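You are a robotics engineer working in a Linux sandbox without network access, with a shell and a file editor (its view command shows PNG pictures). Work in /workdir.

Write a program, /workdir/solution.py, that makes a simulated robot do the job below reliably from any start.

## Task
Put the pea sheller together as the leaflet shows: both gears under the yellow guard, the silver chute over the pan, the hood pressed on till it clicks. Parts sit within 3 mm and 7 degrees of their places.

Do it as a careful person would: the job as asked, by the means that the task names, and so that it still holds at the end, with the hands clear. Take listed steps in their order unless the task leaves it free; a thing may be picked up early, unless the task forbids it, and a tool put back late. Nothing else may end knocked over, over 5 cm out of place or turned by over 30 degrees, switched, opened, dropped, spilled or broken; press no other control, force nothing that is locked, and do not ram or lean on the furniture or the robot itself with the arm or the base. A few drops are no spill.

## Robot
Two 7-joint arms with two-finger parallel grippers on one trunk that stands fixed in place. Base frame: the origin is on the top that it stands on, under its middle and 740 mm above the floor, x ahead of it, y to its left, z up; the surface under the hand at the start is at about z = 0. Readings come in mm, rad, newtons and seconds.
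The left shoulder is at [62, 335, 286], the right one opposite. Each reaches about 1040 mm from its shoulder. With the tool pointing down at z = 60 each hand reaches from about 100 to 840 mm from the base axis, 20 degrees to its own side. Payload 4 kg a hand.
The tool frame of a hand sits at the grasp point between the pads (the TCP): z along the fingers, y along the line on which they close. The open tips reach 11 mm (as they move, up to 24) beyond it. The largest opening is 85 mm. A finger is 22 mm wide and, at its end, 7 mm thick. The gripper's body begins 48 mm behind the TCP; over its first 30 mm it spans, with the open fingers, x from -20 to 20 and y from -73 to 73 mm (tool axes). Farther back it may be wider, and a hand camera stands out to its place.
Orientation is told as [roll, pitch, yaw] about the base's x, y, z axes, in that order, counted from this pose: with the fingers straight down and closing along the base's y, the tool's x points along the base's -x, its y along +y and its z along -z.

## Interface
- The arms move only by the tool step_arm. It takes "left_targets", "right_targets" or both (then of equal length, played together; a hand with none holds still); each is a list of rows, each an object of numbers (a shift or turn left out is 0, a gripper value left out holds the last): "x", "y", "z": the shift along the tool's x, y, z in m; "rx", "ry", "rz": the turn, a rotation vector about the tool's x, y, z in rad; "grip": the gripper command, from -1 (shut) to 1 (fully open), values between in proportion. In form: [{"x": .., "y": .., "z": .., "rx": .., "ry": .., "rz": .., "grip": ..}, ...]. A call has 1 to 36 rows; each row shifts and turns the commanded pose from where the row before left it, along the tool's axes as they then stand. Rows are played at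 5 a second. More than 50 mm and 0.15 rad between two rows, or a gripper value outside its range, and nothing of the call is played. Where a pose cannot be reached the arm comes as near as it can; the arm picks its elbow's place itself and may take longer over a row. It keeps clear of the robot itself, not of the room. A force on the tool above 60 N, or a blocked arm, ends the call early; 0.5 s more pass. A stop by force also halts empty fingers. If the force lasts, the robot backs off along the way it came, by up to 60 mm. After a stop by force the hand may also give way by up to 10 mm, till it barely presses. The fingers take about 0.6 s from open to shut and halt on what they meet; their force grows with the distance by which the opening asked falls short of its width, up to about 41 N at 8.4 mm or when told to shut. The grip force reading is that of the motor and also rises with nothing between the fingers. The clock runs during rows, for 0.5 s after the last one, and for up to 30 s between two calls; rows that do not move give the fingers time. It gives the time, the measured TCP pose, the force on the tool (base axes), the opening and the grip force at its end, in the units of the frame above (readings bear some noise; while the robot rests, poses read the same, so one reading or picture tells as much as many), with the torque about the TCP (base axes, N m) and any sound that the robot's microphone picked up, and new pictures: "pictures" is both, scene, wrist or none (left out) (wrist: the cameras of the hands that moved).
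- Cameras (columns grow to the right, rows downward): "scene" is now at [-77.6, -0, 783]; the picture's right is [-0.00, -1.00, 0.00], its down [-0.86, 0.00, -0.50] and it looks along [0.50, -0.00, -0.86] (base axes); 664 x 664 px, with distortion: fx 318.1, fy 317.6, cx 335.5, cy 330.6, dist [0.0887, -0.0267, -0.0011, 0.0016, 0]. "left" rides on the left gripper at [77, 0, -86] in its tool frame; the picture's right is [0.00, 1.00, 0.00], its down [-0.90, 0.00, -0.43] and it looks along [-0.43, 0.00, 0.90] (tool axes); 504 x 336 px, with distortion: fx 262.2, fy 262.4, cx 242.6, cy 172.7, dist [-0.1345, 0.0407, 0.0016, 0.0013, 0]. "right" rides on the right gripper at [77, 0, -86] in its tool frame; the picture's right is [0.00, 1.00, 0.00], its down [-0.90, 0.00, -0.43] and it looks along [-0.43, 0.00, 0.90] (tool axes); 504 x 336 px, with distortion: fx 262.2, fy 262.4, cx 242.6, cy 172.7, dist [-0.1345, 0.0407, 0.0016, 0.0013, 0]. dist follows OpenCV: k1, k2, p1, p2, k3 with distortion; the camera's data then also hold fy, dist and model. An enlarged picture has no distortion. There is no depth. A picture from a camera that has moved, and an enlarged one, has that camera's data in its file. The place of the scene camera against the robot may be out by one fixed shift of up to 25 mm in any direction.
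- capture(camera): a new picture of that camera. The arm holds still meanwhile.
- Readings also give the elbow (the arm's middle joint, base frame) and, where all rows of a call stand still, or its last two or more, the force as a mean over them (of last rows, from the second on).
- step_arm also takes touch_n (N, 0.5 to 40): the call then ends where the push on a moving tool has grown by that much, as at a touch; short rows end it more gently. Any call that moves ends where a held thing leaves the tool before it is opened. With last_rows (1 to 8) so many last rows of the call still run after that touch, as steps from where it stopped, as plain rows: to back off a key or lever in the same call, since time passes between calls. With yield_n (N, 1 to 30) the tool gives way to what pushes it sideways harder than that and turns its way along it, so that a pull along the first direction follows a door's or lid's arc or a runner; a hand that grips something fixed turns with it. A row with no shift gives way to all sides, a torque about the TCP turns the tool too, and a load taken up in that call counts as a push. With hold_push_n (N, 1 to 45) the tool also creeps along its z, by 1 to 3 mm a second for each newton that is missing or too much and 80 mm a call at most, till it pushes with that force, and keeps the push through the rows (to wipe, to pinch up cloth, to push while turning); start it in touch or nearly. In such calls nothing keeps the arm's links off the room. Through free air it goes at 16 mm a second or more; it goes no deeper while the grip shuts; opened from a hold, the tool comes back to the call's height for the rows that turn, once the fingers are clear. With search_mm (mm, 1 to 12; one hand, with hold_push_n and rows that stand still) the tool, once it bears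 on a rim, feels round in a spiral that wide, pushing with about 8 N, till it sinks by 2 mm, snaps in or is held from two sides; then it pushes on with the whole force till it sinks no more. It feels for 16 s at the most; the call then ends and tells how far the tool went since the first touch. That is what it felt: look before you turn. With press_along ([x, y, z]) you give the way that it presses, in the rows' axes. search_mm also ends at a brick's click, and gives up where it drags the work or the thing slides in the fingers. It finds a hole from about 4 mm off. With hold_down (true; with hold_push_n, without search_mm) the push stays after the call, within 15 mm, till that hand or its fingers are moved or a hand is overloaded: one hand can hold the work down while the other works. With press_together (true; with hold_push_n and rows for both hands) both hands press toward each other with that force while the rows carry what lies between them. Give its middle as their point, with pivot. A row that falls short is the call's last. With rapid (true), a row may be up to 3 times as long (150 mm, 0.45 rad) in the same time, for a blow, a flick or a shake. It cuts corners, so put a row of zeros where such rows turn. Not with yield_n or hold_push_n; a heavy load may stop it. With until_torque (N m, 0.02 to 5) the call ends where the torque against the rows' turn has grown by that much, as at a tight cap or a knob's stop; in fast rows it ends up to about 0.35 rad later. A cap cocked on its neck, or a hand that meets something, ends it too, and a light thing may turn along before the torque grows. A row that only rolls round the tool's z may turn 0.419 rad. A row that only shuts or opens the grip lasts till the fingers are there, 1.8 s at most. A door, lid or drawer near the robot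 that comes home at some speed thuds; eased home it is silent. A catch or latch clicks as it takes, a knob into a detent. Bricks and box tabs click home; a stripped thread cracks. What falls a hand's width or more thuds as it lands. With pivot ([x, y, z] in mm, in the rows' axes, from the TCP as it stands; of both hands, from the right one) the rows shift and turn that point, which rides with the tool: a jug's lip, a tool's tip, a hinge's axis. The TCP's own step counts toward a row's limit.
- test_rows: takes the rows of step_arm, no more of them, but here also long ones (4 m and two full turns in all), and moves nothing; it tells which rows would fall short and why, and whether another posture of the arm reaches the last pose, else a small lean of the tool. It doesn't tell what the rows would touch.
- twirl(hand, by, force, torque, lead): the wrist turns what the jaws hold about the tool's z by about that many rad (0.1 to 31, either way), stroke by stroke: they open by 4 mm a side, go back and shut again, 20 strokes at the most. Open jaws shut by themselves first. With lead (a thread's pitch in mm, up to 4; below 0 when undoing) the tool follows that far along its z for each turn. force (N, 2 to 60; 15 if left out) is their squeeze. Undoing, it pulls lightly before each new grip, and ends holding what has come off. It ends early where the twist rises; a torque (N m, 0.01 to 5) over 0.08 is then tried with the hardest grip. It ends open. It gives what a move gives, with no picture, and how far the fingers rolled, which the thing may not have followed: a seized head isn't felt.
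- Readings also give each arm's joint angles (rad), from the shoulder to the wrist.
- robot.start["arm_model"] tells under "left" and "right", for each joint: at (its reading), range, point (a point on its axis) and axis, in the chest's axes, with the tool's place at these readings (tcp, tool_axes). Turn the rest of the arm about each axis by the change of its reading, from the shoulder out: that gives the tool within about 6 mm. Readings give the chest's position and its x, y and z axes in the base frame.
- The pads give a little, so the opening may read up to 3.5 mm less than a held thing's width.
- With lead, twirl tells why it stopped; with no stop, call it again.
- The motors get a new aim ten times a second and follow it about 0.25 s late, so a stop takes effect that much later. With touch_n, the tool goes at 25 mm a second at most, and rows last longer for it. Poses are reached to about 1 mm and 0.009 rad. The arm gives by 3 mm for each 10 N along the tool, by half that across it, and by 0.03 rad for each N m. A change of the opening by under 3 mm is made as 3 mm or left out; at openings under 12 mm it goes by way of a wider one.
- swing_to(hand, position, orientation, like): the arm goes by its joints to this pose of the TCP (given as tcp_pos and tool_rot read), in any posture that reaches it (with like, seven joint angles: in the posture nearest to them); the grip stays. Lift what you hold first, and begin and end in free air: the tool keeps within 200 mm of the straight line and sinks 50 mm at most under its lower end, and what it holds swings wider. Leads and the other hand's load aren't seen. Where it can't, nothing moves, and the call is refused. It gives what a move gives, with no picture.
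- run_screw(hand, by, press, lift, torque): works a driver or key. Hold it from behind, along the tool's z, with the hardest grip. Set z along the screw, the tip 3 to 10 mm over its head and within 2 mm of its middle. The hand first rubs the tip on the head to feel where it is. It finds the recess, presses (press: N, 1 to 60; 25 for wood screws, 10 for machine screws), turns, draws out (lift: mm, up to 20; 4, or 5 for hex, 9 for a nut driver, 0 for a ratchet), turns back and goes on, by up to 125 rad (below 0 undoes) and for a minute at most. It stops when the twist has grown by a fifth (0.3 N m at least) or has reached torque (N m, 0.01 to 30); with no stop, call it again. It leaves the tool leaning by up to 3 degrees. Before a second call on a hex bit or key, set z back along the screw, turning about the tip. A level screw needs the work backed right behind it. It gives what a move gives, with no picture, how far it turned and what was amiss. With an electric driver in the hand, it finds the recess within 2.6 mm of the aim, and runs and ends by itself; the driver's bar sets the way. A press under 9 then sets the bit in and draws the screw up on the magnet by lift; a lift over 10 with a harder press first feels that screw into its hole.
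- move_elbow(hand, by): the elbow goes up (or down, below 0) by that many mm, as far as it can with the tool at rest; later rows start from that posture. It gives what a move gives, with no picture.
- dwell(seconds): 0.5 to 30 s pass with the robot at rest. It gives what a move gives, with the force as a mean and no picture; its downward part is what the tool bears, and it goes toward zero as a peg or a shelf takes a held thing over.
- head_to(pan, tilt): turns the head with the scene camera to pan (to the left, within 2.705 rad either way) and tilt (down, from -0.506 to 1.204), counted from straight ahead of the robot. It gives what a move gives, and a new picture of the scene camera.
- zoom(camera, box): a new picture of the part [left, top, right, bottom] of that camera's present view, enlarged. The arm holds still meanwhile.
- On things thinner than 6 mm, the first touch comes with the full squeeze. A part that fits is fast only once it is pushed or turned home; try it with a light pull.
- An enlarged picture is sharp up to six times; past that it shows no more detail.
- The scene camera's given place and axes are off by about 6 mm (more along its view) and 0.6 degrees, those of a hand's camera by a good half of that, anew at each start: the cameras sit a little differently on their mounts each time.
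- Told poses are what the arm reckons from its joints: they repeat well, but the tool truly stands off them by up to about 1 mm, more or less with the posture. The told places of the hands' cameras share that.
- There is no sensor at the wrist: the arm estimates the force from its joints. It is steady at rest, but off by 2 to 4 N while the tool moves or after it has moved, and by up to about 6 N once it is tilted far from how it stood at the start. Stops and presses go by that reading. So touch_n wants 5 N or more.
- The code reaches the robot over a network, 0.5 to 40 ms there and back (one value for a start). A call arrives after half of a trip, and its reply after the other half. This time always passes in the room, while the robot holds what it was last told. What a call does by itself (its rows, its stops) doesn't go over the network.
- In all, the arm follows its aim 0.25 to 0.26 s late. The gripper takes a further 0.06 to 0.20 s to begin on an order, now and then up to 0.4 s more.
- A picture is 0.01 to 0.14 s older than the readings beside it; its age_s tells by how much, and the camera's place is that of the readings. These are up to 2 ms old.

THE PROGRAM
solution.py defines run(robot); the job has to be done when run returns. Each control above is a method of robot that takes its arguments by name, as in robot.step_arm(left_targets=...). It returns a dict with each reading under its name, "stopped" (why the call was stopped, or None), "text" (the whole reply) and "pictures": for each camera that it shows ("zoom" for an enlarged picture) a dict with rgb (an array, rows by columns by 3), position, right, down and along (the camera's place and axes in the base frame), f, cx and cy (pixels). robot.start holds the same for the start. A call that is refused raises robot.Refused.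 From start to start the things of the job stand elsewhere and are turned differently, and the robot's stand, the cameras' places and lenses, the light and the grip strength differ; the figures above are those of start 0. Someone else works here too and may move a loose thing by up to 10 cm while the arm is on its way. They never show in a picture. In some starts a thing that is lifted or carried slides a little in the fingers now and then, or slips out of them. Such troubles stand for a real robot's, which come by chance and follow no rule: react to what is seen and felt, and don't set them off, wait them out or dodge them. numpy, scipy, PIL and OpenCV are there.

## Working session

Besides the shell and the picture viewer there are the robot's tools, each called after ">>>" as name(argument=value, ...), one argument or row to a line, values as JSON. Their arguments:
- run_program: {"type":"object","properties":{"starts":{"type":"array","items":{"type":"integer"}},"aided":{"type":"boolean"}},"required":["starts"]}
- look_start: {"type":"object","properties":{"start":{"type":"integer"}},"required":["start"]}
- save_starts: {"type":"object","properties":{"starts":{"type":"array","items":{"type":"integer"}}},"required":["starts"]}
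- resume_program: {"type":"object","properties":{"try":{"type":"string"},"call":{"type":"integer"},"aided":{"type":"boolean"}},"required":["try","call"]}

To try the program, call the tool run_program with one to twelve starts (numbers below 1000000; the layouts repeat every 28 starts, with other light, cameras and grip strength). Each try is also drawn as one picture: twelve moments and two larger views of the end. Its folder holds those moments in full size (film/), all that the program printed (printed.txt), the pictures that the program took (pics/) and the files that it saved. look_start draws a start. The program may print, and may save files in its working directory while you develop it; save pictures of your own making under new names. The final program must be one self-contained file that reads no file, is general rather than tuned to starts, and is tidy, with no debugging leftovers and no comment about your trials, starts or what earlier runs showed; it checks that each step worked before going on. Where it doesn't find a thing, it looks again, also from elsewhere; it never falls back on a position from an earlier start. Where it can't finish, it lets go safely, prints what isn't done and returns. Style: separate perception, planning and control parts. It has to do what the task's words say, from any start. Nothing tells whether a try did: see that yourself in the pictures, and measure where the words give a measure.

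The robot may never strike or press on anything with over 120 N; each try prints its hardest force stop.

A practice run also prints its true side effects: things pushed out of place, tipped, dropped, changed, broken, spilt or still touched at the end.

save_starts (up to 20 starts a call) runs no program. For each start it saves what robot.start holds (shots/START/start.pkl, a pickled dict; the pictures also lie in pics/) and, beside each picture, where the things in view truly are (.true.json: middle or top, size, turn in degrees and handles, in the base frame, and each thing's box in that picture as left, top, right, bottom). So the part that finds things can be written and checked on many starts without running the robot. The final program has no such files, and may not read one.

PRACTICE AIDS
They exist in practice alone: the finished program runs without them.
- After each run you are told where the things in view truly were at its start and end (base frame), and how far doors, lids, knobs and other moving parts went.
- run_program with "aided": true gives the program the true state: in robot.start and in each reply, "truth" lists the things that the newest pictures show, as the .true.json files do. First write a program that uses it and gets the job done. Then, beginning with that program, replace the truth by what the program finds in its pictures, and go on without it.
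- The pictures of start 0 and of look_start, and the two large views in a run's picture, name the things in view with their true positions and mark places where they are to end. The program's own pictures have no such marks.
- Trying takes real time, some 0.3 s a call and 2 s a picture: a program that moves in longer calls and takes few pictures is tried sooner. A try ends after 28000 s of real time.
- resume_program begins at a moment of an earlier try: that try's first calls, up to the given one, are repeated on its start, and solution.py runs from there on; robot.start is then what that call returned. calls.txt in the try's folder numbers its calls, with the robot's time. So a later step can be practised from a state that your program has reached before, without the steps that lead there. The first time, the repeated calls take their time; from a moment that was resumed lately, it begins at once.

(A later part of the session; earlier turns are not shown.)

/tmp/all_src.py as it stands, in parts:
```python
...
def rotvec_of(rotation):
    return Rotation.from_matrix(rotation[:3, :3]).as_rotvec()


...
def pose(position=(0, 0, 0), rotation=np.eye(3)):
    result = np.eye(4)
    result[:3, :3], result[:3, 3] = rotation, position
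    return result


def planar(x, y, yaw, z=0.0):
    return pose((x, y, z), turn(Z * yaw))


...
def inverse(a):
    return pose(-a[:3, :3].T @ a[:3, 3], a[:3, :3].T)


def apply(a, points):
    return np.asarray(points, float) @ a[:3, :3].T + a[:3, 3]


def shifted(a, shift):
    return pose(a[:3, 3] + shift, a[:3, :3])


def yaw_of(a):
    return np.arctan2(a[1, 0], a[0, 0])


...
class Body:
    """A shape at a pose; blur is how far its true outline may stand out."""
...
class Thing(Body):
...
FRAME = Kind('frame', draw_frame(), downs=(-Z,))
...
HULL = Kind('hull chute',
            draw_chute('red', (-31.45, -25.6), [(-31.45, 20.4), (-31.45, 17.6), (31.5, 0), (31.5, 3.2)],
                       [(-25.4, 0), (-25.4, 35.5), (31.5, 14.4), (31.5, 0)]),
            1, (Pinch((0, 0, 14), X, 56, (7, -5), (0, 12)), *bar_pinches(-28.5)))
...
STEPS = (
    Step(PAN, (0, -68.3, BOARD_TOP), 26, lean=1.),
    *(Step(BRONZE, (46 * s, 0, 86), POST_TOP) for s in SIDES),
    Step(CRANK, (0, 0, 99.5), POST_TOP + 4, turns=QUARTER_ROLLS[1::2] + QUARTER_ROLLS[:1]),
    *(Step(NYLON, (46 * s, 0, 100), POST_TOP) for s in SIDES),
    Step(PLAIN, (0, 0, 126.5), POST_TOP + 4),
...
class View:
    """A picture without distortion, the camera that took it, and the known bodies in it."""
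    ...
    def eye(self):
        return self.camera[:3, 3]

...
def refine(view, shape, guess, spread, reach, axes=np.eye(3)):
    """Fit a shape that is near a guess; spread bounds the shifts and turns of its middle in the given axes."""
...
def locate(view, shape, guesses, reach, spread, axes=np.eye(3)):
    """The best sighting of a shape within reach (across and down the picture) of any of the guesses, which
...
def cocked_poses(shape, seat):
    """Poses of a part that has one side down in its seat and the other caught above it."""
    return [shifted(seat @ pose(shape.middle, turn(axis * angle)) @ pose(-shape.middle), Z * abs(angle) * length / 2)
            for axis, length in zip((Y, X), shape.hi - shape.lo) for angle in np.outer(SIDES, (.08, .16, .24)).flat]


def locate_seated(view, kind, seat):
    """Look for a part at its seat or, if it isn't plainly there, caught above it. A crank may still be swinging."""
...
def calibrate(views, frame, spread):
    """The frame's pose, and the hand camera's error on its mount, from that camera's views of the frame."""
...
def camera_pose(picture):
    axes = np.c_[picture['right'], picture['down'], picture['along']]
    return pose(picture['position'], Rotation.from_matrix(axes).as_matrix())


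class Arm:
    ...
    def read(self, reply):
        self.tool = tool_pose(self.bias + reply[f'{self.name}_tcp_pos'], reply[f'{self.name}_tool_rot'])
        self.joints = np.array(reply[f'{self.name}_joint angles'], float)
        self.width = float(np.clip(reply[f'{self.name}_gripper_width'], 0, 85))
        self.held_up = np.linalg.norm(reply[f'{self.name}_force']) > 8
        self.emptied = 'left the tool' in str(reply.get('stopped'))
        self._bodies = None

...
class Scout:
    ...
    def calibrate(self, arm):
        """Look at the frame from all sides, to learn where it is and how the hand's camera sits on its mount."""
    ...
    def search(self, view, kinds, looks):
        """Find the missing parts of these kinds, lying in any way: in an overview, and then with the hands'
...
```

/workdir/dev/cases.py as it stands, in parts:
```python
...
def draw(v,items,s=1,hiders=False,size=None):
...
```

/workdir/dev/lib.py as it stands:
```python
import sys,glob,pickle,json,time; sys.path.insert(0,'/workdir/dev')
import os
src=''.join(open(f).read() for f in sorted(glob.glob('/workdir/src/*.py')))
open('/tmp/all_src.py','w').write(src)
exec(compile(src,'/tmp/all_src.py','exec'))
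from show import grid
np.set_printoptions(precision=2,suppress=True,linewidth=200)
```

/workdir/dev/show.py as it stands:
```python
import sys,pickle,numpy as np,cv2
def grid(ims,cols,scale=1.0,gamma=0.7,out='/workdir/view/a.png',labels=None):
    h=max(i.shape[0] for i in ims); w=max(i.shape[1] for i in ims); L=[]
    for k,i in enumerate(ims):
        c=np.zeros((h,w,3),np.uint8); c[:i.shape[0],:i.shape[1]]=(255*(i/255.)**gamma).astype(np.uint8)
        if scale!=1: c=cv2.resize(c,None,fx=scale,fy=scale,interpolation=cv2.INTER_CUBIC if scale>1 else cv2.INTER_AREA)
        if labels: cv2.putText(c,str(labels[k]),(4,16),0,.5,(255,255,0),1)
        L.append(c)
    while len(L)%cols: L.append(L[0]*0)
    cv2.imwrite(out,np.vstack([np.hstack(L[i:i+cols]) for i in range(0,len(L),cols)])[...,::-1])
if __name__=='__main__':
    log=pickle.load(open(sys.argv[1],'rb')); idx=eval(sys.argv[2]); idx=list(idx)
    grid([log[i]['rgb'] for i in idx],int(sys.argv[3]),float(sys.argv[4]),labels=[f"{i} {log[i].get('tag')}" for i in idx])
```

View /tmp/m.png

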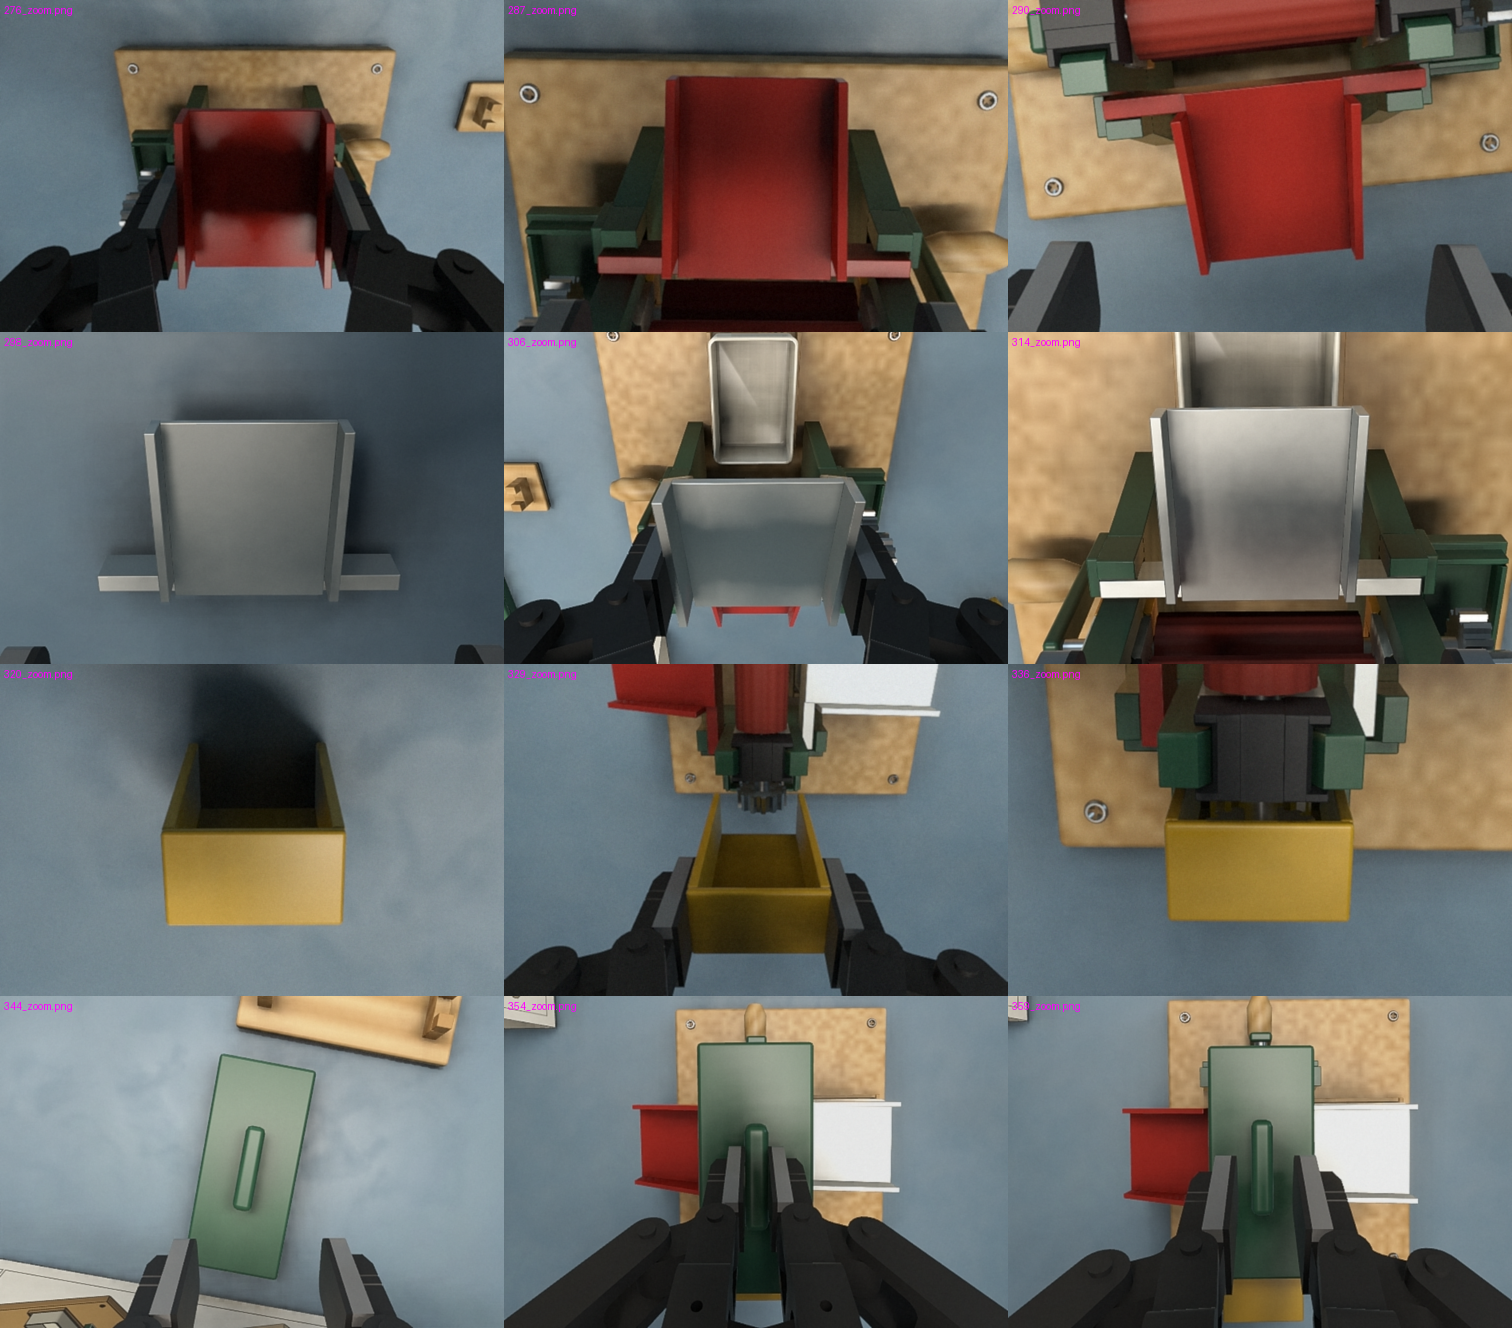

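```bash
cd /workdir; cat runs/047_start326/pics/287_zoom.json; grep -n "class Cameras" -A75 src/50_control.py; grep -n "^def refine" -A48 src/30_perception.py; grep -n "^def locate(" -A16 src/30_perception.py; grep -n "^def cocked_poses" -A14 src/30_perception.py
```

```text
{"position": [489.1, 100.1, 297.1], "right": [1.0, 0.0063, -0.0018], "down": [0.0065, -0.9093, 0.416], "along": [0.001, -0.416, -0.9094], "f": 654.1, "cx": 255.3, "cy": 216.3, "age_s": 0.037}174:class Cameras:
175-    """Takes enlarged pictures, with each camera's pose corrected by what has been learnt of its error."""
176-
177-    def __init__(self, rig, bench):
178-        self.rig, self.bench = rig, bench
179-        self.lenses = rig.robot.start['pictures']
180-        self.errors = {name: np.eye(4) for name in self.lenses}
181-
182-    def frame_of(self, name, camera, points):
183-        """The box in a camera's plain picture that holds these points."""
184-        lens = self.lenses[name]
185-        local = apply(inverse(camera @ self.errors[name]), points)
186-        flat = np.clip(local[:, :2] / np.maximum(local[:, 2:], 1), -1.1, 1.1)
187-        squared = np.sum(flat ** 2, axis=1, keepdims=True)
188-        first, second = lens.get('dist', (0, 0))[:2]
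189-        pixels = flat * (1 + first * squared + second * squared ** 2) * lens['f'] + (lens['cx'], lens['cy'])
190-        size = np.array(lens['rgb'].shape[1::-1])
191-        lo, hi = np.clip(pixels.min(0), 0, size), np.clip(pixels.max(0), 0, size)
192-        extent = size * np.clip(np.max((hi - lo) / size), .22, 1)
193-        corner = np.clip((lo + hi - extent) / 2, 0, size - extent)
194-        return corner, extent
195-
196-    def take(self, name, corner, extent, hiders):
197-        size = np.tile(self.lenses[name]['rgb'].shape[1::-1], 2)
198-        frame = np.clip(np.r_[corner, corner + extent], 0, size)
199-        picture = self.rig.call('zoom', camera=name, box=[int(side) for side in frame])['pictures']['zoom']
200-        bias = sum(arm.bias for arm in self.rig.arms if arm.name == name)
201-        return View(picture['rgb'], picture['f'], (picture['cx'], picture['cy']),
202-                    shifted(camera_pose(picture), bias) @ self.errors[name], hiders)
203-
204-    def tiled(self, name, corner, extent, hiders):
205-        return stitched([self.take(name, corner + extent / 2 * np.array(tile) - 4, extent / 2 + 8, hiders)
206-                         for tile in itertools.product((0, 1), repeat=2)])
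207-
208-    def robot_bodies(self, but=None):
209-        limbs = [body for arm in self.rig.arms if arm is not but for body in arm.bodies()]
210-        return [Body(HEAD_POST, np.eye(4), 4)] + limbs
211-
212-    def overview(self):
213-        """The whole table, as the scene camera sees it."""
214-        corners = np.array([(x, y, 0) for x in (-40, 1090) for y in (-560, 520)])
215-        window = self.frame_of('scene', camera_pose(self.lenses['scene']), corners)
216-        return self.tiled('scene', *window, self.robot_bodies())
217-
218-    def all_round(self, arm):
219-        """All that a hand's camera sees."""
220-        size = np.array(self.lenses[arm.name]['rgb'].shape[1::-1])
221-        return self.tiled(arm.name, np.zeros(2), size, self.robot_bodies(arm) + [arm.foot, arm.hand()])
222-
223-    def window(self, arm, points, margin):
224-        """The box in the picture of a hand's camera that holds the space round these points."""
225-        around = (np.asarray(points)[:, None] + margin * np.vstack([np.eye(3), -np.eye(3)])).reshape(-1, 3)
226-        return self.frame_of(arm.name, arm.tool @ arm.mount, around)
227-
228-    def close_up(self, arm, points, margin, but=None):
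229-        """The space round these points, as a hand's camera sees it, with all known things in it."""
230-        hiders = [arm.hand(), Body(HEAD_POST, np.eye(4), 2), arm.foot, *self.bench.bodies(but)]
231-        return self.take(arm.name, *self.window(arm, points, margin), hiders)
232-
233-    def in_detail(self, arm, point, margin):
234-        """The space round a point, as a hand's camera sees it in four pictures."""
235-        hiders = [arm.hand(), Body(HEAD_POST, np.eye(4), 2), arm.foot]
236-        return self.tiled(arm.name, *self.window(arm, [point], margin), hiders)
247:def refine(view, shape, guess, spread, reach, axes=np.eye(3)):
248-    """Fit a shape that is near a guess; spread bounds the shifts and turns of its middle in the given axes."""
249-    pivot = pose(apply(guess, shape.middle), axes)
250-    rest = inverse(pivot) @ guess
251-    finest = np.clip(2.5 * view.grain(pivot[:3, 3]), .5, reach)
252-    x = adjust(shape, [view], lambda x, _: pivot @ nudge(x) @ rest, spread, np.geomspace(reach, finest, 6))
253-    return judge(view, shape, pivot @ nudge(x) @ rest)
254-
255-
256-def polished(view, shape, seen, spread, axes):
257-    """A middling sighting, or a better one next to it: the two edges of a thin wall are easily mistaken."""
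258-    for _ in range(2):
259-        if not .4 < seen.score < .85:
260-            break
261-        hops = np.array(list(itertools.product((-1, 0, 1), repeat=2))) * np.minimum(spread[:2], 1.6) @ axes.T[:2]
262-        better = max((refine(view, shape, shifted(seen.pose, hop), spread, 1.2, axes) for hop in hops), key=score_of)
263-        if better.score < seen.score + .04:
264-            break
265-        seen = better
266-    return seen
267-
268-
269-def coarse_grain(shape):
270-    return max(.75, shape.radius / 40)
271-
272-
273-def turn_steps(shape, span):
274-    """Angles up to span either way, close enough together for a search."""
275-    count = int(np.ceil(span * shape.radius / (2.8 * coarse_grain(shape))))
276-    return np.arange(-count, count + 1) * span / max(count, 1)
277-
278-
279-def locate(view, shape, guesses, reach, spread, axes=np.eye(3)):
280-    """The best sighting of a shape within reach (across and down the picture) of any of the guesses, which
281-    share about one middle. They are slid in the plane of the first two axes; the best few are then fitted."""
282-    middle, grain = apply(guesses[0], shape.middle), coarse_grain(shape)
283-    size = np.linalg.norm(shape.verts - shape.middle, axis=1).max()
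284-    patch = view.crop(middle, 1.3 * size + np.max(reach) + 6 * grain, grain)
285-    span = (np.ones(2) * reach / grain).astype(int)
286-
287-    def slide(maps, pixels, *first):
288-        windows = sliding_window_view(maps, 2 * span[::-1] + 1, axis=(-2, -1))
289-        column, row = np.clip(np.round(pixels).astype(int) - span, 0, len(patch.rgb) - 2 * span - 1).T
290-        return windows[(*first, row, column)].sum(axis=0) / (len(pixels) + 4)
291-    ranked = []
292-    for guess in guesses:
293-        _, pixels, across, _ = outline(patch, shape, guess, 260)
294-        colours = [slide(patch.paint(name), spots) for name, spots in painted(patch, shape, guess, 40).items()]
295-        if len(pixels) > 10 and colours:
279:def locate(view, shape, guesses, reach, spread, axes=np.eye(3)):
280-    """The best sighting of a shape within reach (across and down the picture) of any of the guesses, which
281-    share about one middle. They are slid in the plane of the first two axes; the best few are then fitted."""
282-    middle, grain = apply(guesses[0], shape.middle), coarse_grain(shape)
283-    size = np.linalg.norm(shape.verts - shape.middle, axis=1).max()
284-    patch = view.crop(middle, 1.3 * size + np.max(reach) + 6 * grain, grain)
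285-    span = (np.ones(2) * reach / grain).astype(int)
286-
287-    def slide(maps, pixels, *first):
288-        windows = sliding_window_view(maps, 2 * span[::-1] + 1, axis=(-2, -1))
289-        column, row = np.clip(np.round(pixels).astype(int) - span, 0, len(patch.rgb) - 2 * span - 1).T
290-        return windows[(*first, row, column)].sum(axis=0) / (len(pixels) + 4)
291-    ranked = []
292-    for guess in guesses:
293-        _, pixels, across, _ = outline(patch, shape, guess, 260)
294-        colours = [slide(patch.paint(name), spots) for name, spots in painted(patch, shape, guess, 40).items()]
295-        if len(pixels) > 10 and colours:
508:def cocked_poses(shape, seat):
509-    """Poses of a part that has one side down in its seat and the other caught above it."""
510-    return [shifted(seat @ pose(shape.middle, turn(axis * angle)) @ pose(-shape.middle), Z * abs(angle) * length / 2)
511-            for axis, length in zip((Y, X), shape.hi - shape.lo) for angle in np.outer(SIDES, (.08, .16, .24)).flat]
512-
513-
514-def locate_seated(view, kind, seat):
515-    """Look for a part at its seat or, if it isn't plainly there, caught above it. A crank may still be swinging."""
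516-    shape = PLAIN.shape if kind is CRANK else kind.shape
517-    spread = np.array([1, 1, 1, .02, .02, .02])
518-    home = refine(view, shape, seat, spread, 2)
519-    caught = locate(view, shape, [shifted(seat, Z * height) for height in range(4, 65, 4)], 3, spread)
520-    if home.score < CLEAR and shape is not PLAIN.shape:
521-        caught = max(caught, locate(view, shape, cocked_poses(shape, seat), 3, 2 * spread), key=score_of)
522-    return caught if caught.score > home.score + .15 else home
```

```bash
cd /workdir; sed -n 1,145p src/50_control.py
```

```text
# =============================================================================================
# Control: the arms and the cameras
# =============================================================================================

class Setback(Exception):
    """Something went wrong that another attempt may mend."""


def tool_pose(position, angles):
    return pose(position, Rotation.from_euler('xyz', angles).as_matrix() @ TOOL_DOWN)


def camera_pose(picture):
    axes = np.c_[picture['right'], picture['down'], picture['along']]
    return pose(picture['position'], Rotation.from_matrix(axes).as_matrix())


class Arm:
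    """One arm: what was last read of it, and what it holds."""

    def __init__(self, name, start):
        self.name = name
        self.chain = Chain(start['arm_model'][name], pose(start['chest position'], np.transpose(start['chest axes'])))
        self.ready = np.array([.1, .1, 0, 1.1, 0, 1.65, 1.57])
        self.home = self.chain.forward(self.ready)[0]
        self.porch = self.chain.forward(self.ready + .5 * np.eye(7)[0])[0]     # from here the joints swing home
        self.parked = self.chain.bodies(self.ready, 85, 8)
        self.foot = self.parked[0]
        self.load = None
        self.trail = []             # the waypoints that the hand has passed since it was last at home
        self.bias = np.zeros(3)     # from where the joints say that the tool is, to where it is
        self.read(start)
        self.aim = self.tool
        self.mount = inverse(self.tool) @ camera_pose(start['pictures'][name])

    def read(self, reply):
        self.tool = tool_pose(self.bias + reply[f'{self.name}_tcp_pos'], reply[f'{self.name}_tool_rot'])
        self.joints = np.array(reply[f'{self.name}_joint angles'], float)
        self.width = float(np.clip(reply[f'{self.name}_gripper_width'], 0, 85))
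        self.held_up = np.linalg.norm(reply[f'{self.name}_force']) > 8
        self.emptied = 'left the tool' in str(reply.get('stopped'))
        self._bodies = None

    def sent_to(self, aim):
        """Keep track of the commanded pose, from which rows count. It isn't told, but each call ends close to it
        unless something holds the hand up."""
        close = gap_between(aim, self.tool) < 2.5 and angle_between(aim, self.tool) < .025
        self.aim = aim if self.held_up else part_way(aim, self.tool, .15 if close else 1)

    def correct(self, shift):
        """From now on, take the tool to be that far across the table from where it was thought to be."""
        shift = shift * (1, 1, 0)
        self.bias, self.tool, self.aim = self.bias + shift, shifted(self.tool, shift), shifted(self.aim, shift)

    @property
    def at_home(self):
        return gap_between(self.tool, self.home) < 15

    def bodies(self):
        self._bodies = self._bodies or self.chain.bodies(self.joints, self.width, 8)
        return self._bodies

    def hand(self):
        return Body(draw_hand(round(self.load.width if self.load else self.width)), self.tool, .8)

    def held(self):
        return Body(self.load.kind.shape, self.tool @ self.load.grip, 1)


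class Rig:
    """The robot's controls, in poses instead of rows."""

    def __init__(self, robot):
        self.robot = robot
        self.arms = [Arm(name, robot.start) for name in HANDS]
        self.heard = ''
        self.blocked = False        # whether the room stopped an arm in the last rows played

    def call(self, control, **arguments):
        try:
            reply = getattr(self.robot, control)(**arguments)
        except self.robot.Refused as refusal:
            raise Setback(f'the robot refused {control}: {refusal}') from None
        for arm in self.arms:
            if f'{arm.name}_tcp_pos' in reply:
                arm.read(reply)
        self.heard += str(reply.get('heard') or '')
        return reply

    @staticmethod
    def rows(start, poses):
        steps = [inverse(a) @ b for a, b in zip([start] + poses, poses)]
        return [dict(zip(('x', 'y', 'z', 'rx', 'ry', 'rz'), map(float, np.r_[step[:3, 3] / 1000, rotvec_of(step)])))
                for step in steps]

    def reaches(self, arm, waypoints):
        """Whether the robot says that the arm can follow a path once the other one is parked."""
        try:
            reply = self.robot.test_rows(**{f'{arm.name}_targets': self.rows(arm.aim, waypoints[:36])})
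        except self.robot.Refused:
            return False
        in_the_way = 'other arm' in reply['text'] and not all(other.at_home for other in self.arms if other is not arm)
        return in_the_way or 'fall short' not in reply['text']

    def play(self, arm, poses, **options):
        """Go through the poses, one a row; whether that ended unhindered."""
        for first in range(0, len(poses), 36):
            batch = poses[first:first + 36]
            stopped = self.call('step_arm', **{f'{arm.name}_targets': self.rows(arm.aim, batch)}, **options)['stopped']
            arm.sent_to(arm.tool if stopped else batch[-1])
            self.blocked = 'blocked' in (stopped or '')
            if stopped:
                return False
        return True

    def travel(self, arm, waypoints, stride=47):
        """Go along straight lines through free air, halting at corners; whether the hand got there.
        An arm that is blocked on the way goes back a little."""
        poses, ends, joints = [], [arm.aim] + waypoints, arm.joints
        arm.trail = ends[:-1] if arm.at_home else arm.trail + ends[:-1]
        for index, (start, goal) in enumerate(zip(ends, waypoints)):
            if gap_between(start, goal) > .02 or angle_between(start, goal) > .001:
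                leg, joints = paced(arm.chain, joints, start, goal, stride)
                poses += leg
                onward = ends[min(index + 2, len(waypoints))] - goal
                if gap_between(start, goal) > 8 and unit((goal - start)[:3, 3]) @ unit(onward[:3, 3]) < .8:
                    poses.append(goal)
        unhindered = self.play(arm, poses or waypoints[-1:])
        if self.blocked and poses:
            passed = np.argmin([gap_between(at, arm.tool) + 300 * angle_between(at, arm.tool) for at in poses])
            self.play(arm, between(arm.aim, (ends[:1] * 2 + poses)[passed], 20))
            self.blocked = True
        return unhindered and gap_between(arm.tool, waypoints[-1]) < 6 and angle_between(arm.tool, waypoints[-1]) < .05

    def swing(self, arm, tool, joints):
        """Go by the joints to a pose, in the posture nearest to these joint angles."""
        angles = Rotation.from_matrix(tool[:3, :3] @ TOOL_DOWN.T).as_euler('xyz')
        with contextlib.suppress(Setback):
            reply = self.call('swing_to', hand=arm.name, position=(tool[:3, 3] - arm.bias).tolist(),
                              orientation=angles.tolist(), like=joints.tolist())
            arm.sent_to(arm.tool if reply['stopped'] else tool)

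    def feel(self, arm, goal, stride, touch):
```

```bash
cd /workdir; grep -n "^def adjust" -A40 src/30_perception.py; grep -n "^def judge" -A30 src/30_perception.py; grep -n "^def calibrate" -A16 src/30_perception.py; grep -n "^class Dragnet" -A110 src/30_perception.py; grep -n "^def locate_held" -A22 src/30_perception.py
```

```text
185:def adjust(shape, views, placing, spread, reaches, start=0):
186-    """The unknowns x that best lay the shape, at the pose placing(x, view), onto the edges in all views.
187-    The unknowns are expected near zero, within their spread."""
188-    spread = np.array(spread, float)
189-    x = np.zeros(len(spread)) + start
190-    for reach in reaches:
191-        matches, weights, scales = [], [], []
192-        for view in views:
193-            at = placing(x, view)
194-            points, pixels, across, _ = outline(view, shape, at, 900)
195-            if len(points):
196-                span = max(2, int(reach / view.grain(apply(at, shape.middle))))
197-                offsets, clearness = nearest_edges(view, pixels, across, span)
198-                matches.append((view, points, pixels + across * offsets[:, None], across))
199-                weights.append(clearness)
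200-                scales.append(np.full(len(points), .4 * span))
201-        if not matches:
202-            break
203-
204-        def misses(trial):
205-            return np.concatenate([np.sum((view.pixels(apply(placing(trial, view), points)) - targets) * across, axis=1)
206-                                   for view, points, targets, across in matches])
207-        miss, weights, scales = misses(x), np.concatenate(weights), np.concatenate(scales)
208-        slopes = np.array([(misses(x + probe / 1000) - miss) * 1000 for probe in np.diag(spread)]).T
209-        step = np.zeros(len(x))
210-        for _ in range(6):
211-            trusted = slopes.T * weights / (1 + ((miss + slopes @ step) / scales) ** 2) ** 2 / 2
212-            step = np.linalg.solve(trusted @ slopes + np.eye(len(x)), -trusted @ miss - x / spread)
213-        x = x + step * spread
214-    return x
215-
216-
217-@dataclass(eq=False)
218-class Sighting:
219-    pose: np.ndarray
220-    score: float = 0.0
221-    shown: float = 0.0      # the share of its outline that nothing hides
222-    colours: int = 0        # how many of its colours could be checked
223-
224-
225-def score_of(seen):
236:def judge(view, shape, at):
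237-    """How well a shape at a pose accounts for what the view shows there."""
238-    _, pixels, across, shown = outline(view, shape, at, 600)
239-    spots = painted(view, shape, at, 80)
240-    colours = [view.paint(name)[spots[name][:, 1], spots[name][:, 0]].mean() for name in spots]
241-    if len(pixels) < 12 or not colours:
242-        return Sighting(at)
243-    edges = support(view, pixels, across, view.grain(apply(at, shape.middle))).mean()
244-    return Sighting(at, edges * ramp(min(colours), 0, .65) * ramp(shown, .05, .3), shown, len(set(spots) - {'shade'}))
245-
246-
247-def refine(view, shape, guess, spread, reach, axes=np.eye(3)):
248-    """Fit a shape that is near a guess; spread bounds the shifts and turns of its middle in the given axes."""
249-    pivot = pose(apply(guess, shape.middle), axes)
250-    rest = inverse(pivot) @ guess
251-    finest = np.clip(2.5 * view.grain(pivot[:3, 3]), .5, reach)
252-    x = adjust(shape, [view], lambda x, _: pivot @ nudge(x) @ rest, spread, np.geomspace(reach, finest, 6))
253-    return judge(view, shape, pivot @ nudge(x) @ rest)
254-
255-
256-def polished(view, shape, seen, spread, axes):
257-    """A middling sighting, or a better one next to it: the two edges of a thin wall are easily mistaken."""
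258-    for _ in range(2):
259-        if not .4 < seen.score < .85:
260-            break
261-        hops = np.array(list(itertools.product((-1, 0, 1), repeat=2))) * np.minimum(spread[:2], 1.6) @ axes.T[:2]
262-        better = max((refine(view, shape, shifted(seen.pose, hop), spread, 1.2, axes) for hop in hops), key=score_of)
263-        if better.score < seen.score + .04:
264-            break
265-        seen = better
266-    return seen
672:def calibrate(views, frame, spread):
673-    """The frame's pose, and the hand camera's error on its mount, from that camera's views of the frame."""
674-    spread, corners = np.r_[spread, 3.5, 3.5, 3.5, .008, .008, .008], thinned(FRAME.shape.verts, 20)
675-    rough = [(view, locate_near(view, FRAME, frame, 18)) for view in views]
676-
677-    def placing(x, view):
678-        return view.camera @ inverse(nudge(x[6:])) @ inverse(view.camera) @ frame @ nudge(x[:6])
679-
680-    def misses(x):
681-        gaps = [view.pixels(apply(placing(x, view), corners)) - view.pixels(apply(seen.pose, corners))
682-                for view, seen in rough if seen.score > SURE]
683-        return np.r_[np.ravel(gaps) / 3, x / spread]
684-    start = least_squares(misses, np.zeros(12), x_scale=spread).x
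685-    x = adjust(FRAME.shape, views, placing, spread, (3, 2.5, 2, 1.5, 1, 1, .7), start)
686-    score = np.mean([judge(view, FRAME.shape, placing(x, view)).score for view in views])
687-    return frame @ nudge(x[:6]), nudge(x[6:]), score
688-
576:class Dragnet:
577-    """A search in several views for a part that may lie in any way, on or in the bodies round a point.
578-    Many poses are drawn by lot, and the best are varied again and again in finer and finer pictures."""
579-
580-    def __init__(self, views, kind, centre, bodies, lots):
581-        self.views = [view.with_hiders(view.hiders + bodies) for view in views]
582-        self.kind, self.centre, self.bodies, self.lots = kind, centre, bodies, lots
583-        self.shape = PLAIN.shape if kind is CRANK else kind.shape
584-        self.size = np.linalg.norm(self.shape.verts - self.shape.middle, axis=1).max()
585-        self.levels = [[self.patch(view, min(self.size / parts, grain)) for view in self.views]
586-                       for parts, grain in ((16, 2.4), (22, 1.8), (32, 1.3))]
587-
588-    def patch(self, view, grain):
589-        crop = view.crop(self.centre, 170, grain)
590-        return crop, strange_strokes(crop)
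591-
592-    def say(self, places):
593-        """How much each view counts at each place."""
594-        say = np.array([.15 + .85 * view.shows(places) for view in self.views])
595-        return say / np.maximum(say.sum(axis=0), 2)
596-
597-    def seeds(self):
598-        """Places close to a support where the views show edges in the part's colour."""
599-        places = self.centre + self.lots.uniform((-150, -150, -70), (150, 150, 110), (100000, 3))
600-        room = np.min([places[:, 2]] + [body.shape.distance(apply(inverse(body.pose), places))
601-                                        for body in self.bodies], axis=0)
602-        places, votes = places[(room > 4) & (room < .8 * self.size)], 0
603-        for (patch, strokes), weight in zip(self.levels[0], self.say(places)):
604-            blur = functools.partial(cv2.GaussianBlur, ksize=(0, 0), sigmaX=.3 * self.size / patch.grain(self.centre))
605-            likely = blur(patch.paint(self.shape.paint) * blur(strokes.max(axis=0).astype(np.float32)))
606-            votes += weight * likely[tuple(np.clip(patch.pixels(places), 0, len(likely) - 1).astype(int).T[::-1])]
607-        return places[best_apart(places, votes, .7 * self.size, 3, 1500)]
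608-
609-    def attitudes(self, count):
610-        """Rotations, of which half are those of a part that lies on a level support."""
611-        level = np.array([self.kind.resting(down, 0, 0, yaw)[:3, :3]
612-                          for down in self.kind.downs for yaw in np.arange(48) * np.pi / 24])
613-        rotations = Rotation.from_quat(self.lots.normal(size=(count, 4))).as_matrix()
614-        rotations[::2] = self.lots.choice(level, len(rotations[::2]))
615-        return rotations
616-
617-    def guesses(self, seeds, apart):
618-        """Some likely poses that are bred from these places of the part's middle, and kept about that far apart."""
619-        places, say = np.repeat(seeds, 30, axis=0), np.repeat(self.say(seeds), 30, axis=1)
620-        rotations = self.attitudes(len(places))
621-        for patches, (each, most, noise) in zip(self.levels, ((50, 1500, .3), (10, 300, .18), (3, 75, .08))):
622-            def merit_of(at, turned, weights):
623-                return sum(weight * merits(*patch, self.shape, at, turned) for patch, weight in zip(patches, weights))
624-            kept = best_apart(places, merit_of(places, rotations, say), apart, each, most)
625-            places, rotations, say, brood = places[kept], rotations[kept], say[:, kept], min(60, 9000 // most)
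626-            for _ in range(4):
627-                steps = self.lots.normal(0, noise, (len(kept), brood, 6)) * np.linspace(0, 1, brood)[:, None]
628-                steps = steps.reshape(-1, 6)
629-                places = np.repeat(places, brood, axis=0) + steps[:, :3] * self.size / 2
630-                rotations = Rotation.from_rotvec(steps[:, 3:]).as_matrix() @ np.repeat(rotations, brood, axis=0)
631-                merit = merit_of(places, rotations, np.repeat(say, brood, axis=1))
632-                best = merit.reshape(-1, brood).argmax(axis=1) + brood * np.arange(len(kept))
633-                places, rotations, merit = places[best], rotations[best], merit[best]
634-        return [pose(places[k] - rotations[k] @ self.shape.middle, rotations[k])
635-                for k in best_apart(places, merit, apart, 2, 36)]
636-
637-    def judged(self, shape, at):
638-        seen = [judge(view, shape, at) for view in self.views]
639-        shown, above_table = np.array([one.shown for one in seen]), ramp(apply(at, shape.verts)[:, 2].min(), -14, -4)
640-        return Sighting(at, above_table * shown @ [one.score for one in seen] / max(shown.sum(), 1.2), shown.mean())
641-
642-    def fitted(self, shape, guess):
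643-        pivot = pose(apply(guess, shape.middle))
644-        rest = inverse(pivot) @ guess
645-        x = adjust(shape, self.views, lambda x, _: pivot @ nudge(x) @ rest, (5, 5, 5, .2, .2, .2), (2.5, 2, 1.5, 1, 1))
646-        return self.judged(shape, pivot @ nudge(x) @ rest)
647-
648-    def haul(self, hunches=()):
649-        """The best sighting. 'Hunches' are poses that are worth a try in any case. If nothing is clear at first,
650-        the places that came off best are searched again more closely."""
651-        found = [self.fitted(self.shape, guess) for guess in (*self.guesses(self.seeds(), self.size), *hunches)]
652-        found.sort(key=score_of, reverse=True)
653-        if found[0].score < CLEAR:
654-            middles = np.repeat([apply(seen.pose, self.shape.middle) for seen in found[:5]], 300, axis=0)
655-            seeds = self.lots.normal(middles, .15 * self.size)
656-            found += [self.fitted(self.shape, guess) for guess in self.guesses(seeds, self.size / 4)]
657-        return self.set_right(max(found, key=score_of).pose)
658-
659-    def set_right(self, at):
660-        """The best sighting of the whole part among the poses that look much like this one."""
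661-        shape = self.kind.shape
662-        turns = [np.eye(4)] + [turned_about(np.eye(4), self.shape.middle, axis * np.pi) for axis in (X, Y, Z)]
663-        if self.kind is CRANK:
664-            turns = [way @ pose(rotation=turn(X * roll)) for way in turns[::3] for roll in np.arange(0, 6.3, .1)]
665-            turns = sorted(turns, key=lambda way: -self.judged(shape, at @ way).score)[:4]
666-        best = max((self.fitted(shape, at @ way) for way in turns), key=score_of)
667-        if self.kind is PLAIN:
668-            best.pose = best.pose @ pose(rotation=turn(-X * np.arctan2(*best.pose[2, 1:3])))
669-        return best
670-
671-
672-def calibrate(views, frame, spread):
673-    """The frame's pose, and the hand camera's error on its mount, from that camera's views of the frame."""
674-    spread, corners = np.r_[spread, 3.5, 3.5, 3.5, .008, .008, .008], thinned(FRAME.shape.verts, 20)
675-    rough = [(view, locate_near(view, FRAME, frame, 18)) for view in views]
676-
677-    def placing(x, view):
678-        return view.camera @ inverse(nudge(x[6:])) @ inverse(view.camera) @ frame @ nudge(x[:6])
679-
680-    def misses(x):
681-        gaps = [view.pixels(apply(placing(x, view), corners)) - view.pixels(apply(seen.pose, corners))
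682-                for view, seen in rough if seen.score > SURE]
683-        return np.r_[np.ravel(gaps) / 3, x / spread]
684-    start = least_squares(misses, np.zeros(12), x_scale=spread).x
685-    x = adjust(FRAME.shape, views, placing, spread, (3, 2.5, 2, 1.5, 1, 1, .7), start)
686-    score = np.mean([judge(view, FRAME.shape, placing(x, view)).score for view in views])
493:def locate_held(view, kind, tool, grip):
494-    """Look for a part between the pads, where it may have slid or swung since it was at 'grip' in the tool's axes."""
495-    axes, pads = tool[:3, :3], apply(tool, 16 * Z)
496-    alikes = lookalikes(kind, tool @ grip) if kind is GUARD else [tool @ grip]
497-
498-    def within(swing, slides):
499-        guesses = [shifted(turned_about(alike, pads, axes[:, 1] * angle), axes[:, 2] * slide)
500-                   for alike in alikes for angle in turn_steps(kind.shape, swing) for slide in slides]
501-        return locate(view, kind.shape, guesses, (1.5, 4 + 14 * swing), (3, .4, 3, .015, .1, .015), axes)
502-    still = refine(view, kind.shape, tool @ grip, (3, .4, 3, .015, .03, .015), 2, axes)
503-    near, far = within(.07, (0, 2)), within(.45, (0, -3, 3, 6, 9))
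504-    return max(near, far, still, key=lambda seen: seen.score - .02 * (seen is not near)
505-               - .3 * min(angle_between(seen.pose, alike) for alike in alikes))
506-
507-
508-def cocked_poses(shape, seat):
509-    """Poses of a part that has one side down in its seat and the other caught above it."""
510-    return [shifted(seat @ pose(shape.middle, turn(axis * angle)) @ pose(-shape.middle), Z * abs(angle) * length / 2)
511-            for axis, length in zip((Y, X), shape.hi - shape.lo) for angle in np.outer(SIDES, (.08, .16, .24)).flat]
512-
513-
514-def locate_seated(view, kind, seat):
515-    """Look for a part at its seat or, if it isn't plainly there, caught above it. A crank may still be swinging."""
```

```bash
cd /workdir; cat > dev/t49.py <<'E'
from cases import *
from PIL import Image
d='/workdir/runs/047_start326/pics/'
def load(n,err=np.eye(4),hiders=()):
    j=json.load(open(f'{d}{n:03d}_zoom.json')); rgb=np.array(Image.open(f'{d}{n:03d}_zoom.png').convert('RGB'))
    return View(rgb,j['f'],(j['cx'],j['cy']),camera_pose(j)@err,list(hiders))
F=planar(490,-30,0)
res={}
for name,ns in (('left',(15,18,22,25)),('right',(33,36,40,43))):
    at,err,score=calibrate([load(n) for n in ns],F,(6,6,.3,.002,.002,.03)); print(name,at[:3,3],yaw_of(at),err[:3,3],rotvec_of(err),score); res[name]=at,err
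pickle.dump(res,open('/tmp/cal326.pkl','wb'))
ims=[]
for name,(at,err) in res.items():
    bodies=[Body(FRAME.shape,at)]+[Thing(s.kind.shape,at@pose(s.seat)@s.turns[0],kind=s.kind) for s in STEPS[:9]]
    seat=at@pose(STEPS[9].seat)
    for n in (287,290):
        v=load(n,err,bodies[1:]); fr=refine(v,FRAME.shape,at,(1.5,1.5,.4,.002,.002,.003),2.6)
        v=load(n,err,bodies)
        sp=np.array([1,1,1,.02,.02,.02]); sh=HULL.shape
        def tell(lab,s):
            off=inverse(seat)@s.pose; print(name,n,lab,f'{s.score:.2f} shown {s.shown:.2f}',apply(off,sh.middle)-sh.middle,np.degrees(rotvec_of(off)))
        print('frame',round(fr.score,2),(fr.pose-at)[:3,3])
        home=refine(v,sh,seat,sp,2); tell('home',home)
        tell('caught',locate(v,sh,[shifted(seat,Z*h) for h in range(4,65,4)],3,sp))
        c=locate(v,sh,cocked_poses(sh,seat),3,2*sp); tell('cocked',c)
        tell('result',locate_seated(v,HULL,seat))
        ims+=[draw(v,[(sh,home.pose,f'{name} {n} home')],size=756),draw(v,[(sh,c.pose,'cocked')],size=756)]
pickle.dump(ims,open('/tmp/ims.pkl','wb'))
E
cd dev; python t49.py; grep -n "def grid" -A10 show.py
```

```text
left [489.46 -29.64   0.37] -0.0037738656999298428 [-1.43  0.53 -5.42] [-0.   -0.    0.01] 0.7813946622460253
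right [490.28 -30.02   0.19] -0.0019771763251839377 [ 1.09 -0.46 -3.84] [-0.    0.   -0.01] 0.7476387037713597
frame 0.17 [-0.2  -0.46 -0.05]
left 287 home 0.30 shown 0.91 [ 0.13  0.54 -0.34] [0.23 0.7  0.27]
left 287 caught 0.87 shown 0.95 [-3.56  0.44  5.87] [-6.33  0.35 -0.9 ]
left 287 cocked 0.87 shown 0.96 [-3.55  0.63  5.67] [-7.77  0.21 -0.81]
left 287 result 0.87 shown 0.96 [-3.55  0.63  5.67] [-7.77  0.21 -0.81]
frame 0.26 [-0.19 -0.    0.12]
left 290 home 0.43 shown 0.90 [0.55 0.75 0.47] [ 1.09  0.04 -0.64]
left 290 caught 0.68 shown 1.00 [3.18 0.57 4.85] [ 0.7   1.46 -0.63]
left 290 cocked 0.91 shown 0.95 [3.25 0.42 5.29] [-7.25  0.22 -0.73]
left 290 result 0.91 shown 0.95 [3.25 0.42 5.29] [-7.25  0.22 -0.73]
frame 0.4 [0.25 0.24 0.15]
right 287 home 0.78 shown 0.95 [-0.63 -0.08  3.86] [-3.78  0.26 -0.19]
right 287 caught 0.86 shown 0.95 [-0.61  0.71  4.41] [-6.15  0.46 -0.21]
right 287 cocked 0.89 shown 0.95 [-0.62  0.87  4.34] [-7.28  0.65 -0.26]
right 287 result 0.78 shown 0.95 [-0.63 -0.08  3.86] [-3.78  0.26 -0.19]
frame 0.64 [-0.64 -0.22  0.06]
right 290 home 0.69 shown 0.98 [-1.01  1.03  0.05] [0.83 2.37 0.1 ]
right 290 caught 0.68 shown 1.00 [-1.47  1.01  3.95] [ 0.61 -0.   -0.01]
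right 290 cocked 0.91 shown 0.96 [-1.47  0.86  3.68] [-6.95  0.59  0.01]
right 290 result 0.69 shown 0.98 [-1.01  1.03  0.05] [0.83 2.37 0.1 ]
2:def grid(ims,cols,scale=1.0,gamma=0.7,out='/workdir/view/a.png',labels=None):
3-    h=max(i.shape[0] for i in ims); w=max(i.shape[1] for i in ims); L=[]
4-    for k,i in enumerate(ims):
5-        c=np.zeros((h,w,3),np.uint8); c[:i.shape[0],:i.shape[1]]=(255*(i/255.)**gamma).astype(np.uint8)
6-        if scale!=1: c=cv2.resize(c,None,fx=scale,fy=scale,interpolation=cv2.INTER_CUBIC if scale>1 else cv2.INTER_AREA)
7-        if labels: cv2.putText(c,str(labels[k]),(4,16),0,.5,(255,255,0),1)
8-        L.append(c)
9-    while len(L)%cols: L.append(L[0]*0)
10-    cv2.imwrite(out,np.vstack([np.hstack(L[i:i+cols]) for i in range(0,len(L),cols)])[...,::-1])
11-if __name__=='__main__':
12-    log=pickle.load(open(sys.argv[1],'rb')); idx=eval(sys.argv[2]); idx=list(idx)
```

```bash
cd /workdir; cat > dev/t50.py <<'E'
import glob,re,sys
import numpy as np
num=lambda s:np.array([float(x) for x in re.findall(r'-?\d+\.?\d*(?:e-?\d+)?',s)])
tot=0; X=[]
for f in sorted(glob.glob('runs/*/log.txt')):
    if int(f[5:8])<int(sys.argv[1]): continue
    L=open(f).read().splitlines()
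    for i,l in enumerate(L):
        m=re.search(r'locate_held (hull|feed) chute',l)
        if not m or 'refine frame' not in L[i+1]: continue
        seq=[]; end=''
        for k in L[i+2:i+30]:
            if 'locate_held' in k or 'Setback' in k: end='LIFT'; break
            if 'locate_seated' in k: end='seen '+k.split('off')[1]; break
            if ' feel ' in k: seq.append(k.split('feel ')[1][0]+str(num(k.split('off')[1].split('F')[0]).round(1).tolist()))
            if 'probe at' in k: seq.append('probe')
        if seq:
            tot+=1
            if any(s[0] in 'Fp' for s in seq): print(f[5:-8],m[1],l.split('slid')[1],*seq,end)
print(tot)
E
python dev/t50.py 28
```

```text
028_start222 feed  [ 0.26 -0.38 -1.79] [-0.16 -1.11 -0.03] F[1.1, 0.0, 19.5] F[0.1, -0.2, 19.0] probe seen  [ 0.85 -0.83 -0.67]
029_start227 hull  [-1.08  0.35 -0.66] [-0.28  0.69  0.08] F[0.4, -0.3, 15.9] T[-0.3, -0.8, 2.2] seen  [ 0.13 -0.38 -0.74]
029_start229 feed  [ 0.43  0.89 -0.77] [0.05 0.28 0.05] F[0.1, -0.3, 16.4] T[0.2, -0.7, 1.3] seen  [ 0.32 -1.43 -0.95]
029_start231 hull  [-1.05  0.12 -1.64] [-0.07  0.21 -0.32] F[-0.2, -0.5, 16.6] T[0.1, -0.6, 1.4] seen  [ 0.23 -0.99 -0.89]
029_start232 hull  [ 0.59  0.32 -1.42] [-0.1   0.47  0.09] F[-0.0, -0.7, 16.6] T[0.6, -0.6, 1.1] seen  [ 0.28 -0.14 -0.85]
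029_start232 feed  [-0.46 -0.06 -0.64] [-0.05 -2.37 -0.19] F[0.2, -0.3, 16.0] T[-0.1, -0.3, 1.1] seen  [ 0.17 -0.93 -1.04]
030_start237 hull  [-1.5  -0.19 -0.46] [-0.02 -0.5   0.04] F[0.4, -0.4, 61.2] T[-0.1, 0.5, 1.2] seen  [-0.34  0.58 -2.11]
030_start238 hull  [ 0.99  0.14 -0.34] [-0.01  0.59  0.19] F[1.2, -0.9, 16.6] F[-0.4, -0.5, 14.8] probe seen  [-0.37 -0.52 -1.21]
030_start241 hull  [-0.32  0.39 -1.74] [-0.11  0.63  0.27] F[0.6, 0.1, 16.7] F[0.5, 0.2, 14.4] probe seen  [-0.45  0.23 -1.08]
030_start242 feed  [-0.47 -0.24 -1.22] [-0.3   0.13 -0.23] F[0.9, -1.0, 16.1] F[1.1, -0.7, 14.6] probe seen  [-0.93 -1.08 -1.03]
030_start247 feed  [ 0.8  -0.74 -1.33] [ 0.05 -1.41 -0.1 ] F[0.4, 0.3, 61.4] F[0.5, -0.1, 60.9] probe seen  [ 0.69 -1.09 -1.02]
031_start252 feed  [ 0.35  0.14 -1.14] [-0.07 -0.87  0.07] F[1.6, -0.5, 17.2] F[0.6, -0.9, 16.2] probe seen  [-0.1  -0.96 -0.93]
031_start254 feed  [ 0.36  0.54 -1.27] [-0.11  0.09  0.06] F[0.4, -0.3, 18.0] F[0.8, -0.3, 18.0] probe seen  [-0.79 -1.32 -0.  ]
031_start255 hull  [-0.23 -0.84 -1.62] [ 0.25  0.65 -0.46] F[1.7, 0.2, 17.4] F[0.5, -0.6, 16.1] probe seen  [ 0.68  0.06 -0.21]
036_start260 hull  [ 0.   -0.41 -2.11] [0.01 0.33 0.12] F[-0.1, -0.1, 16.1] T[0.5, -0.1, 1.9] seen  [ 0.33 -0.44 -1.03]
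036_start261 hull  [-0.99  0.51 -1.21] [-0.11  0.59  0.24] F[0.2, -0.6, 15.8] F[0.2, -0.6, 14.8] probe seen  [-0.04  0.02 -1.21]
036_start261 feed  [-0.71  0.77 -1.55] [ 0.08 -1.5   0.01] F[0.8, -0.6, 16.9] F[0.9, -0.7, 17.0] probe seen  [-0.34 -0.77 -0.84]
036_start263 hull  [-0.26 -0.24 -1.62] [-0.03  0.94  0.07] F[0.2, 0.4, 13.9] F[0.8, 0.2, 10.7] probe probe seen  [-0.87  0.4   4.62]
036_start263 hull  [1.46 0.14 0.1 ] [-0.16 -0.15  0.11] F[-0.4, 0.8, 15.3] T[-0.4, 0.3, 0.3] seen  [-0.66  0.84 -1.53]
036_start266 hull  [-1.19 -0.58 -0.7 ] [0.13 0.45 0.11] F[1.4, -0.7, 15.1] F[0.4, -0.7, 13.8] probe seen  [-0.73 -0.11 -0.98]
042_start291 feed  [-0.57 -0.03 -0.5 ] [ 0.07 -0.92  0.27] F[0.2, 0.2, 20.5] seen  [2.23 6.15 0.52]
043_start295 hull  [ 0.62 -0.71 -1.67] [ 0.08  0.67 -0.02] T[0.3, -0.4, -0.8] T[0.9, -0.3, -0.4] F[1.2, -1.3, 16.7] F[0.9, -0.9, 15.5] probe seen  [-0.33 -0.48 -0.69]
043_start296 feed  [ 0.08 -0.17 -1.39] [-0.28 -1.12 -0.19] T[-0.1, -0.7, 0.2] T[0.2, -0.4, 0.2] F[0.8, -1.2, 16.9] F[0.7, -1.1, 16.2] probe seen  [-0.29 -0.44 -0.98]
043_start300 feed  [ 0.73  0.23 -2.17] [-0.2  -0.6  -0.14] T[-0.3, 0.4, -1.5] T[0.1, -0.4, -0.3] F[0.3, 0.1, 1.5] seen  [-0.5  -0.52 -0.03]
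043_start301 feed  [ 0.6   0.2  -0.92] [-0.14 -0.97 -0.09] T[-0.4, -1.0, -0.7] T[0.1, -0.7, -0.4] F[-0.4, -1.0, 15.3] T[0.1, -0.4, 1.5] seen  [ 0.76 -0.49 -0.94]
044_start309 hull  [-1.62  0.28 -0.15] [ 0.01 -3.45 -0.02] T[-0.3, 0.0, 0.5] T[0.6, 0.0, 0.4] F[0.7, 0.4, 13.8] F[0.4, 1.0, 12.5] probe seen  [-0.7   1.07  2.63]
044_start312 feed  [-0.57 -0.21 -0.4 ] [-0.1  -0.28 -0.14] T[0.1, 0.1, -0.3] T[0.4, 0.2, -0.4] F[1.0, 0.6, 19.8] T[-0.2, 0.2, 3.9] probe seen  [ 0.34 -0.3  -0.77]
044_start315 feed  [ 0.16 -0.93 -1.28] [-0.02 -0.76 -0.08] T[0.2, 0.1, -0.4] T[0.4, 0.2, -0.6] F[0.2, -0.1, 16.0] T[0.0, 0.1, 0.8] seen  [-0.57 -0.19 -0.47]
045_start309 hull  [-1.48  0.16  0.21] [-0.14 -3.32  0.08] T[0.0, -0.7, 0.1] T[0.2, -1.0, -0.4] F[0.6, -0.5, 14.9] T[-0.2, -0.5, 0.5] seen  [-0.59  0.47 -1.11]
151
```

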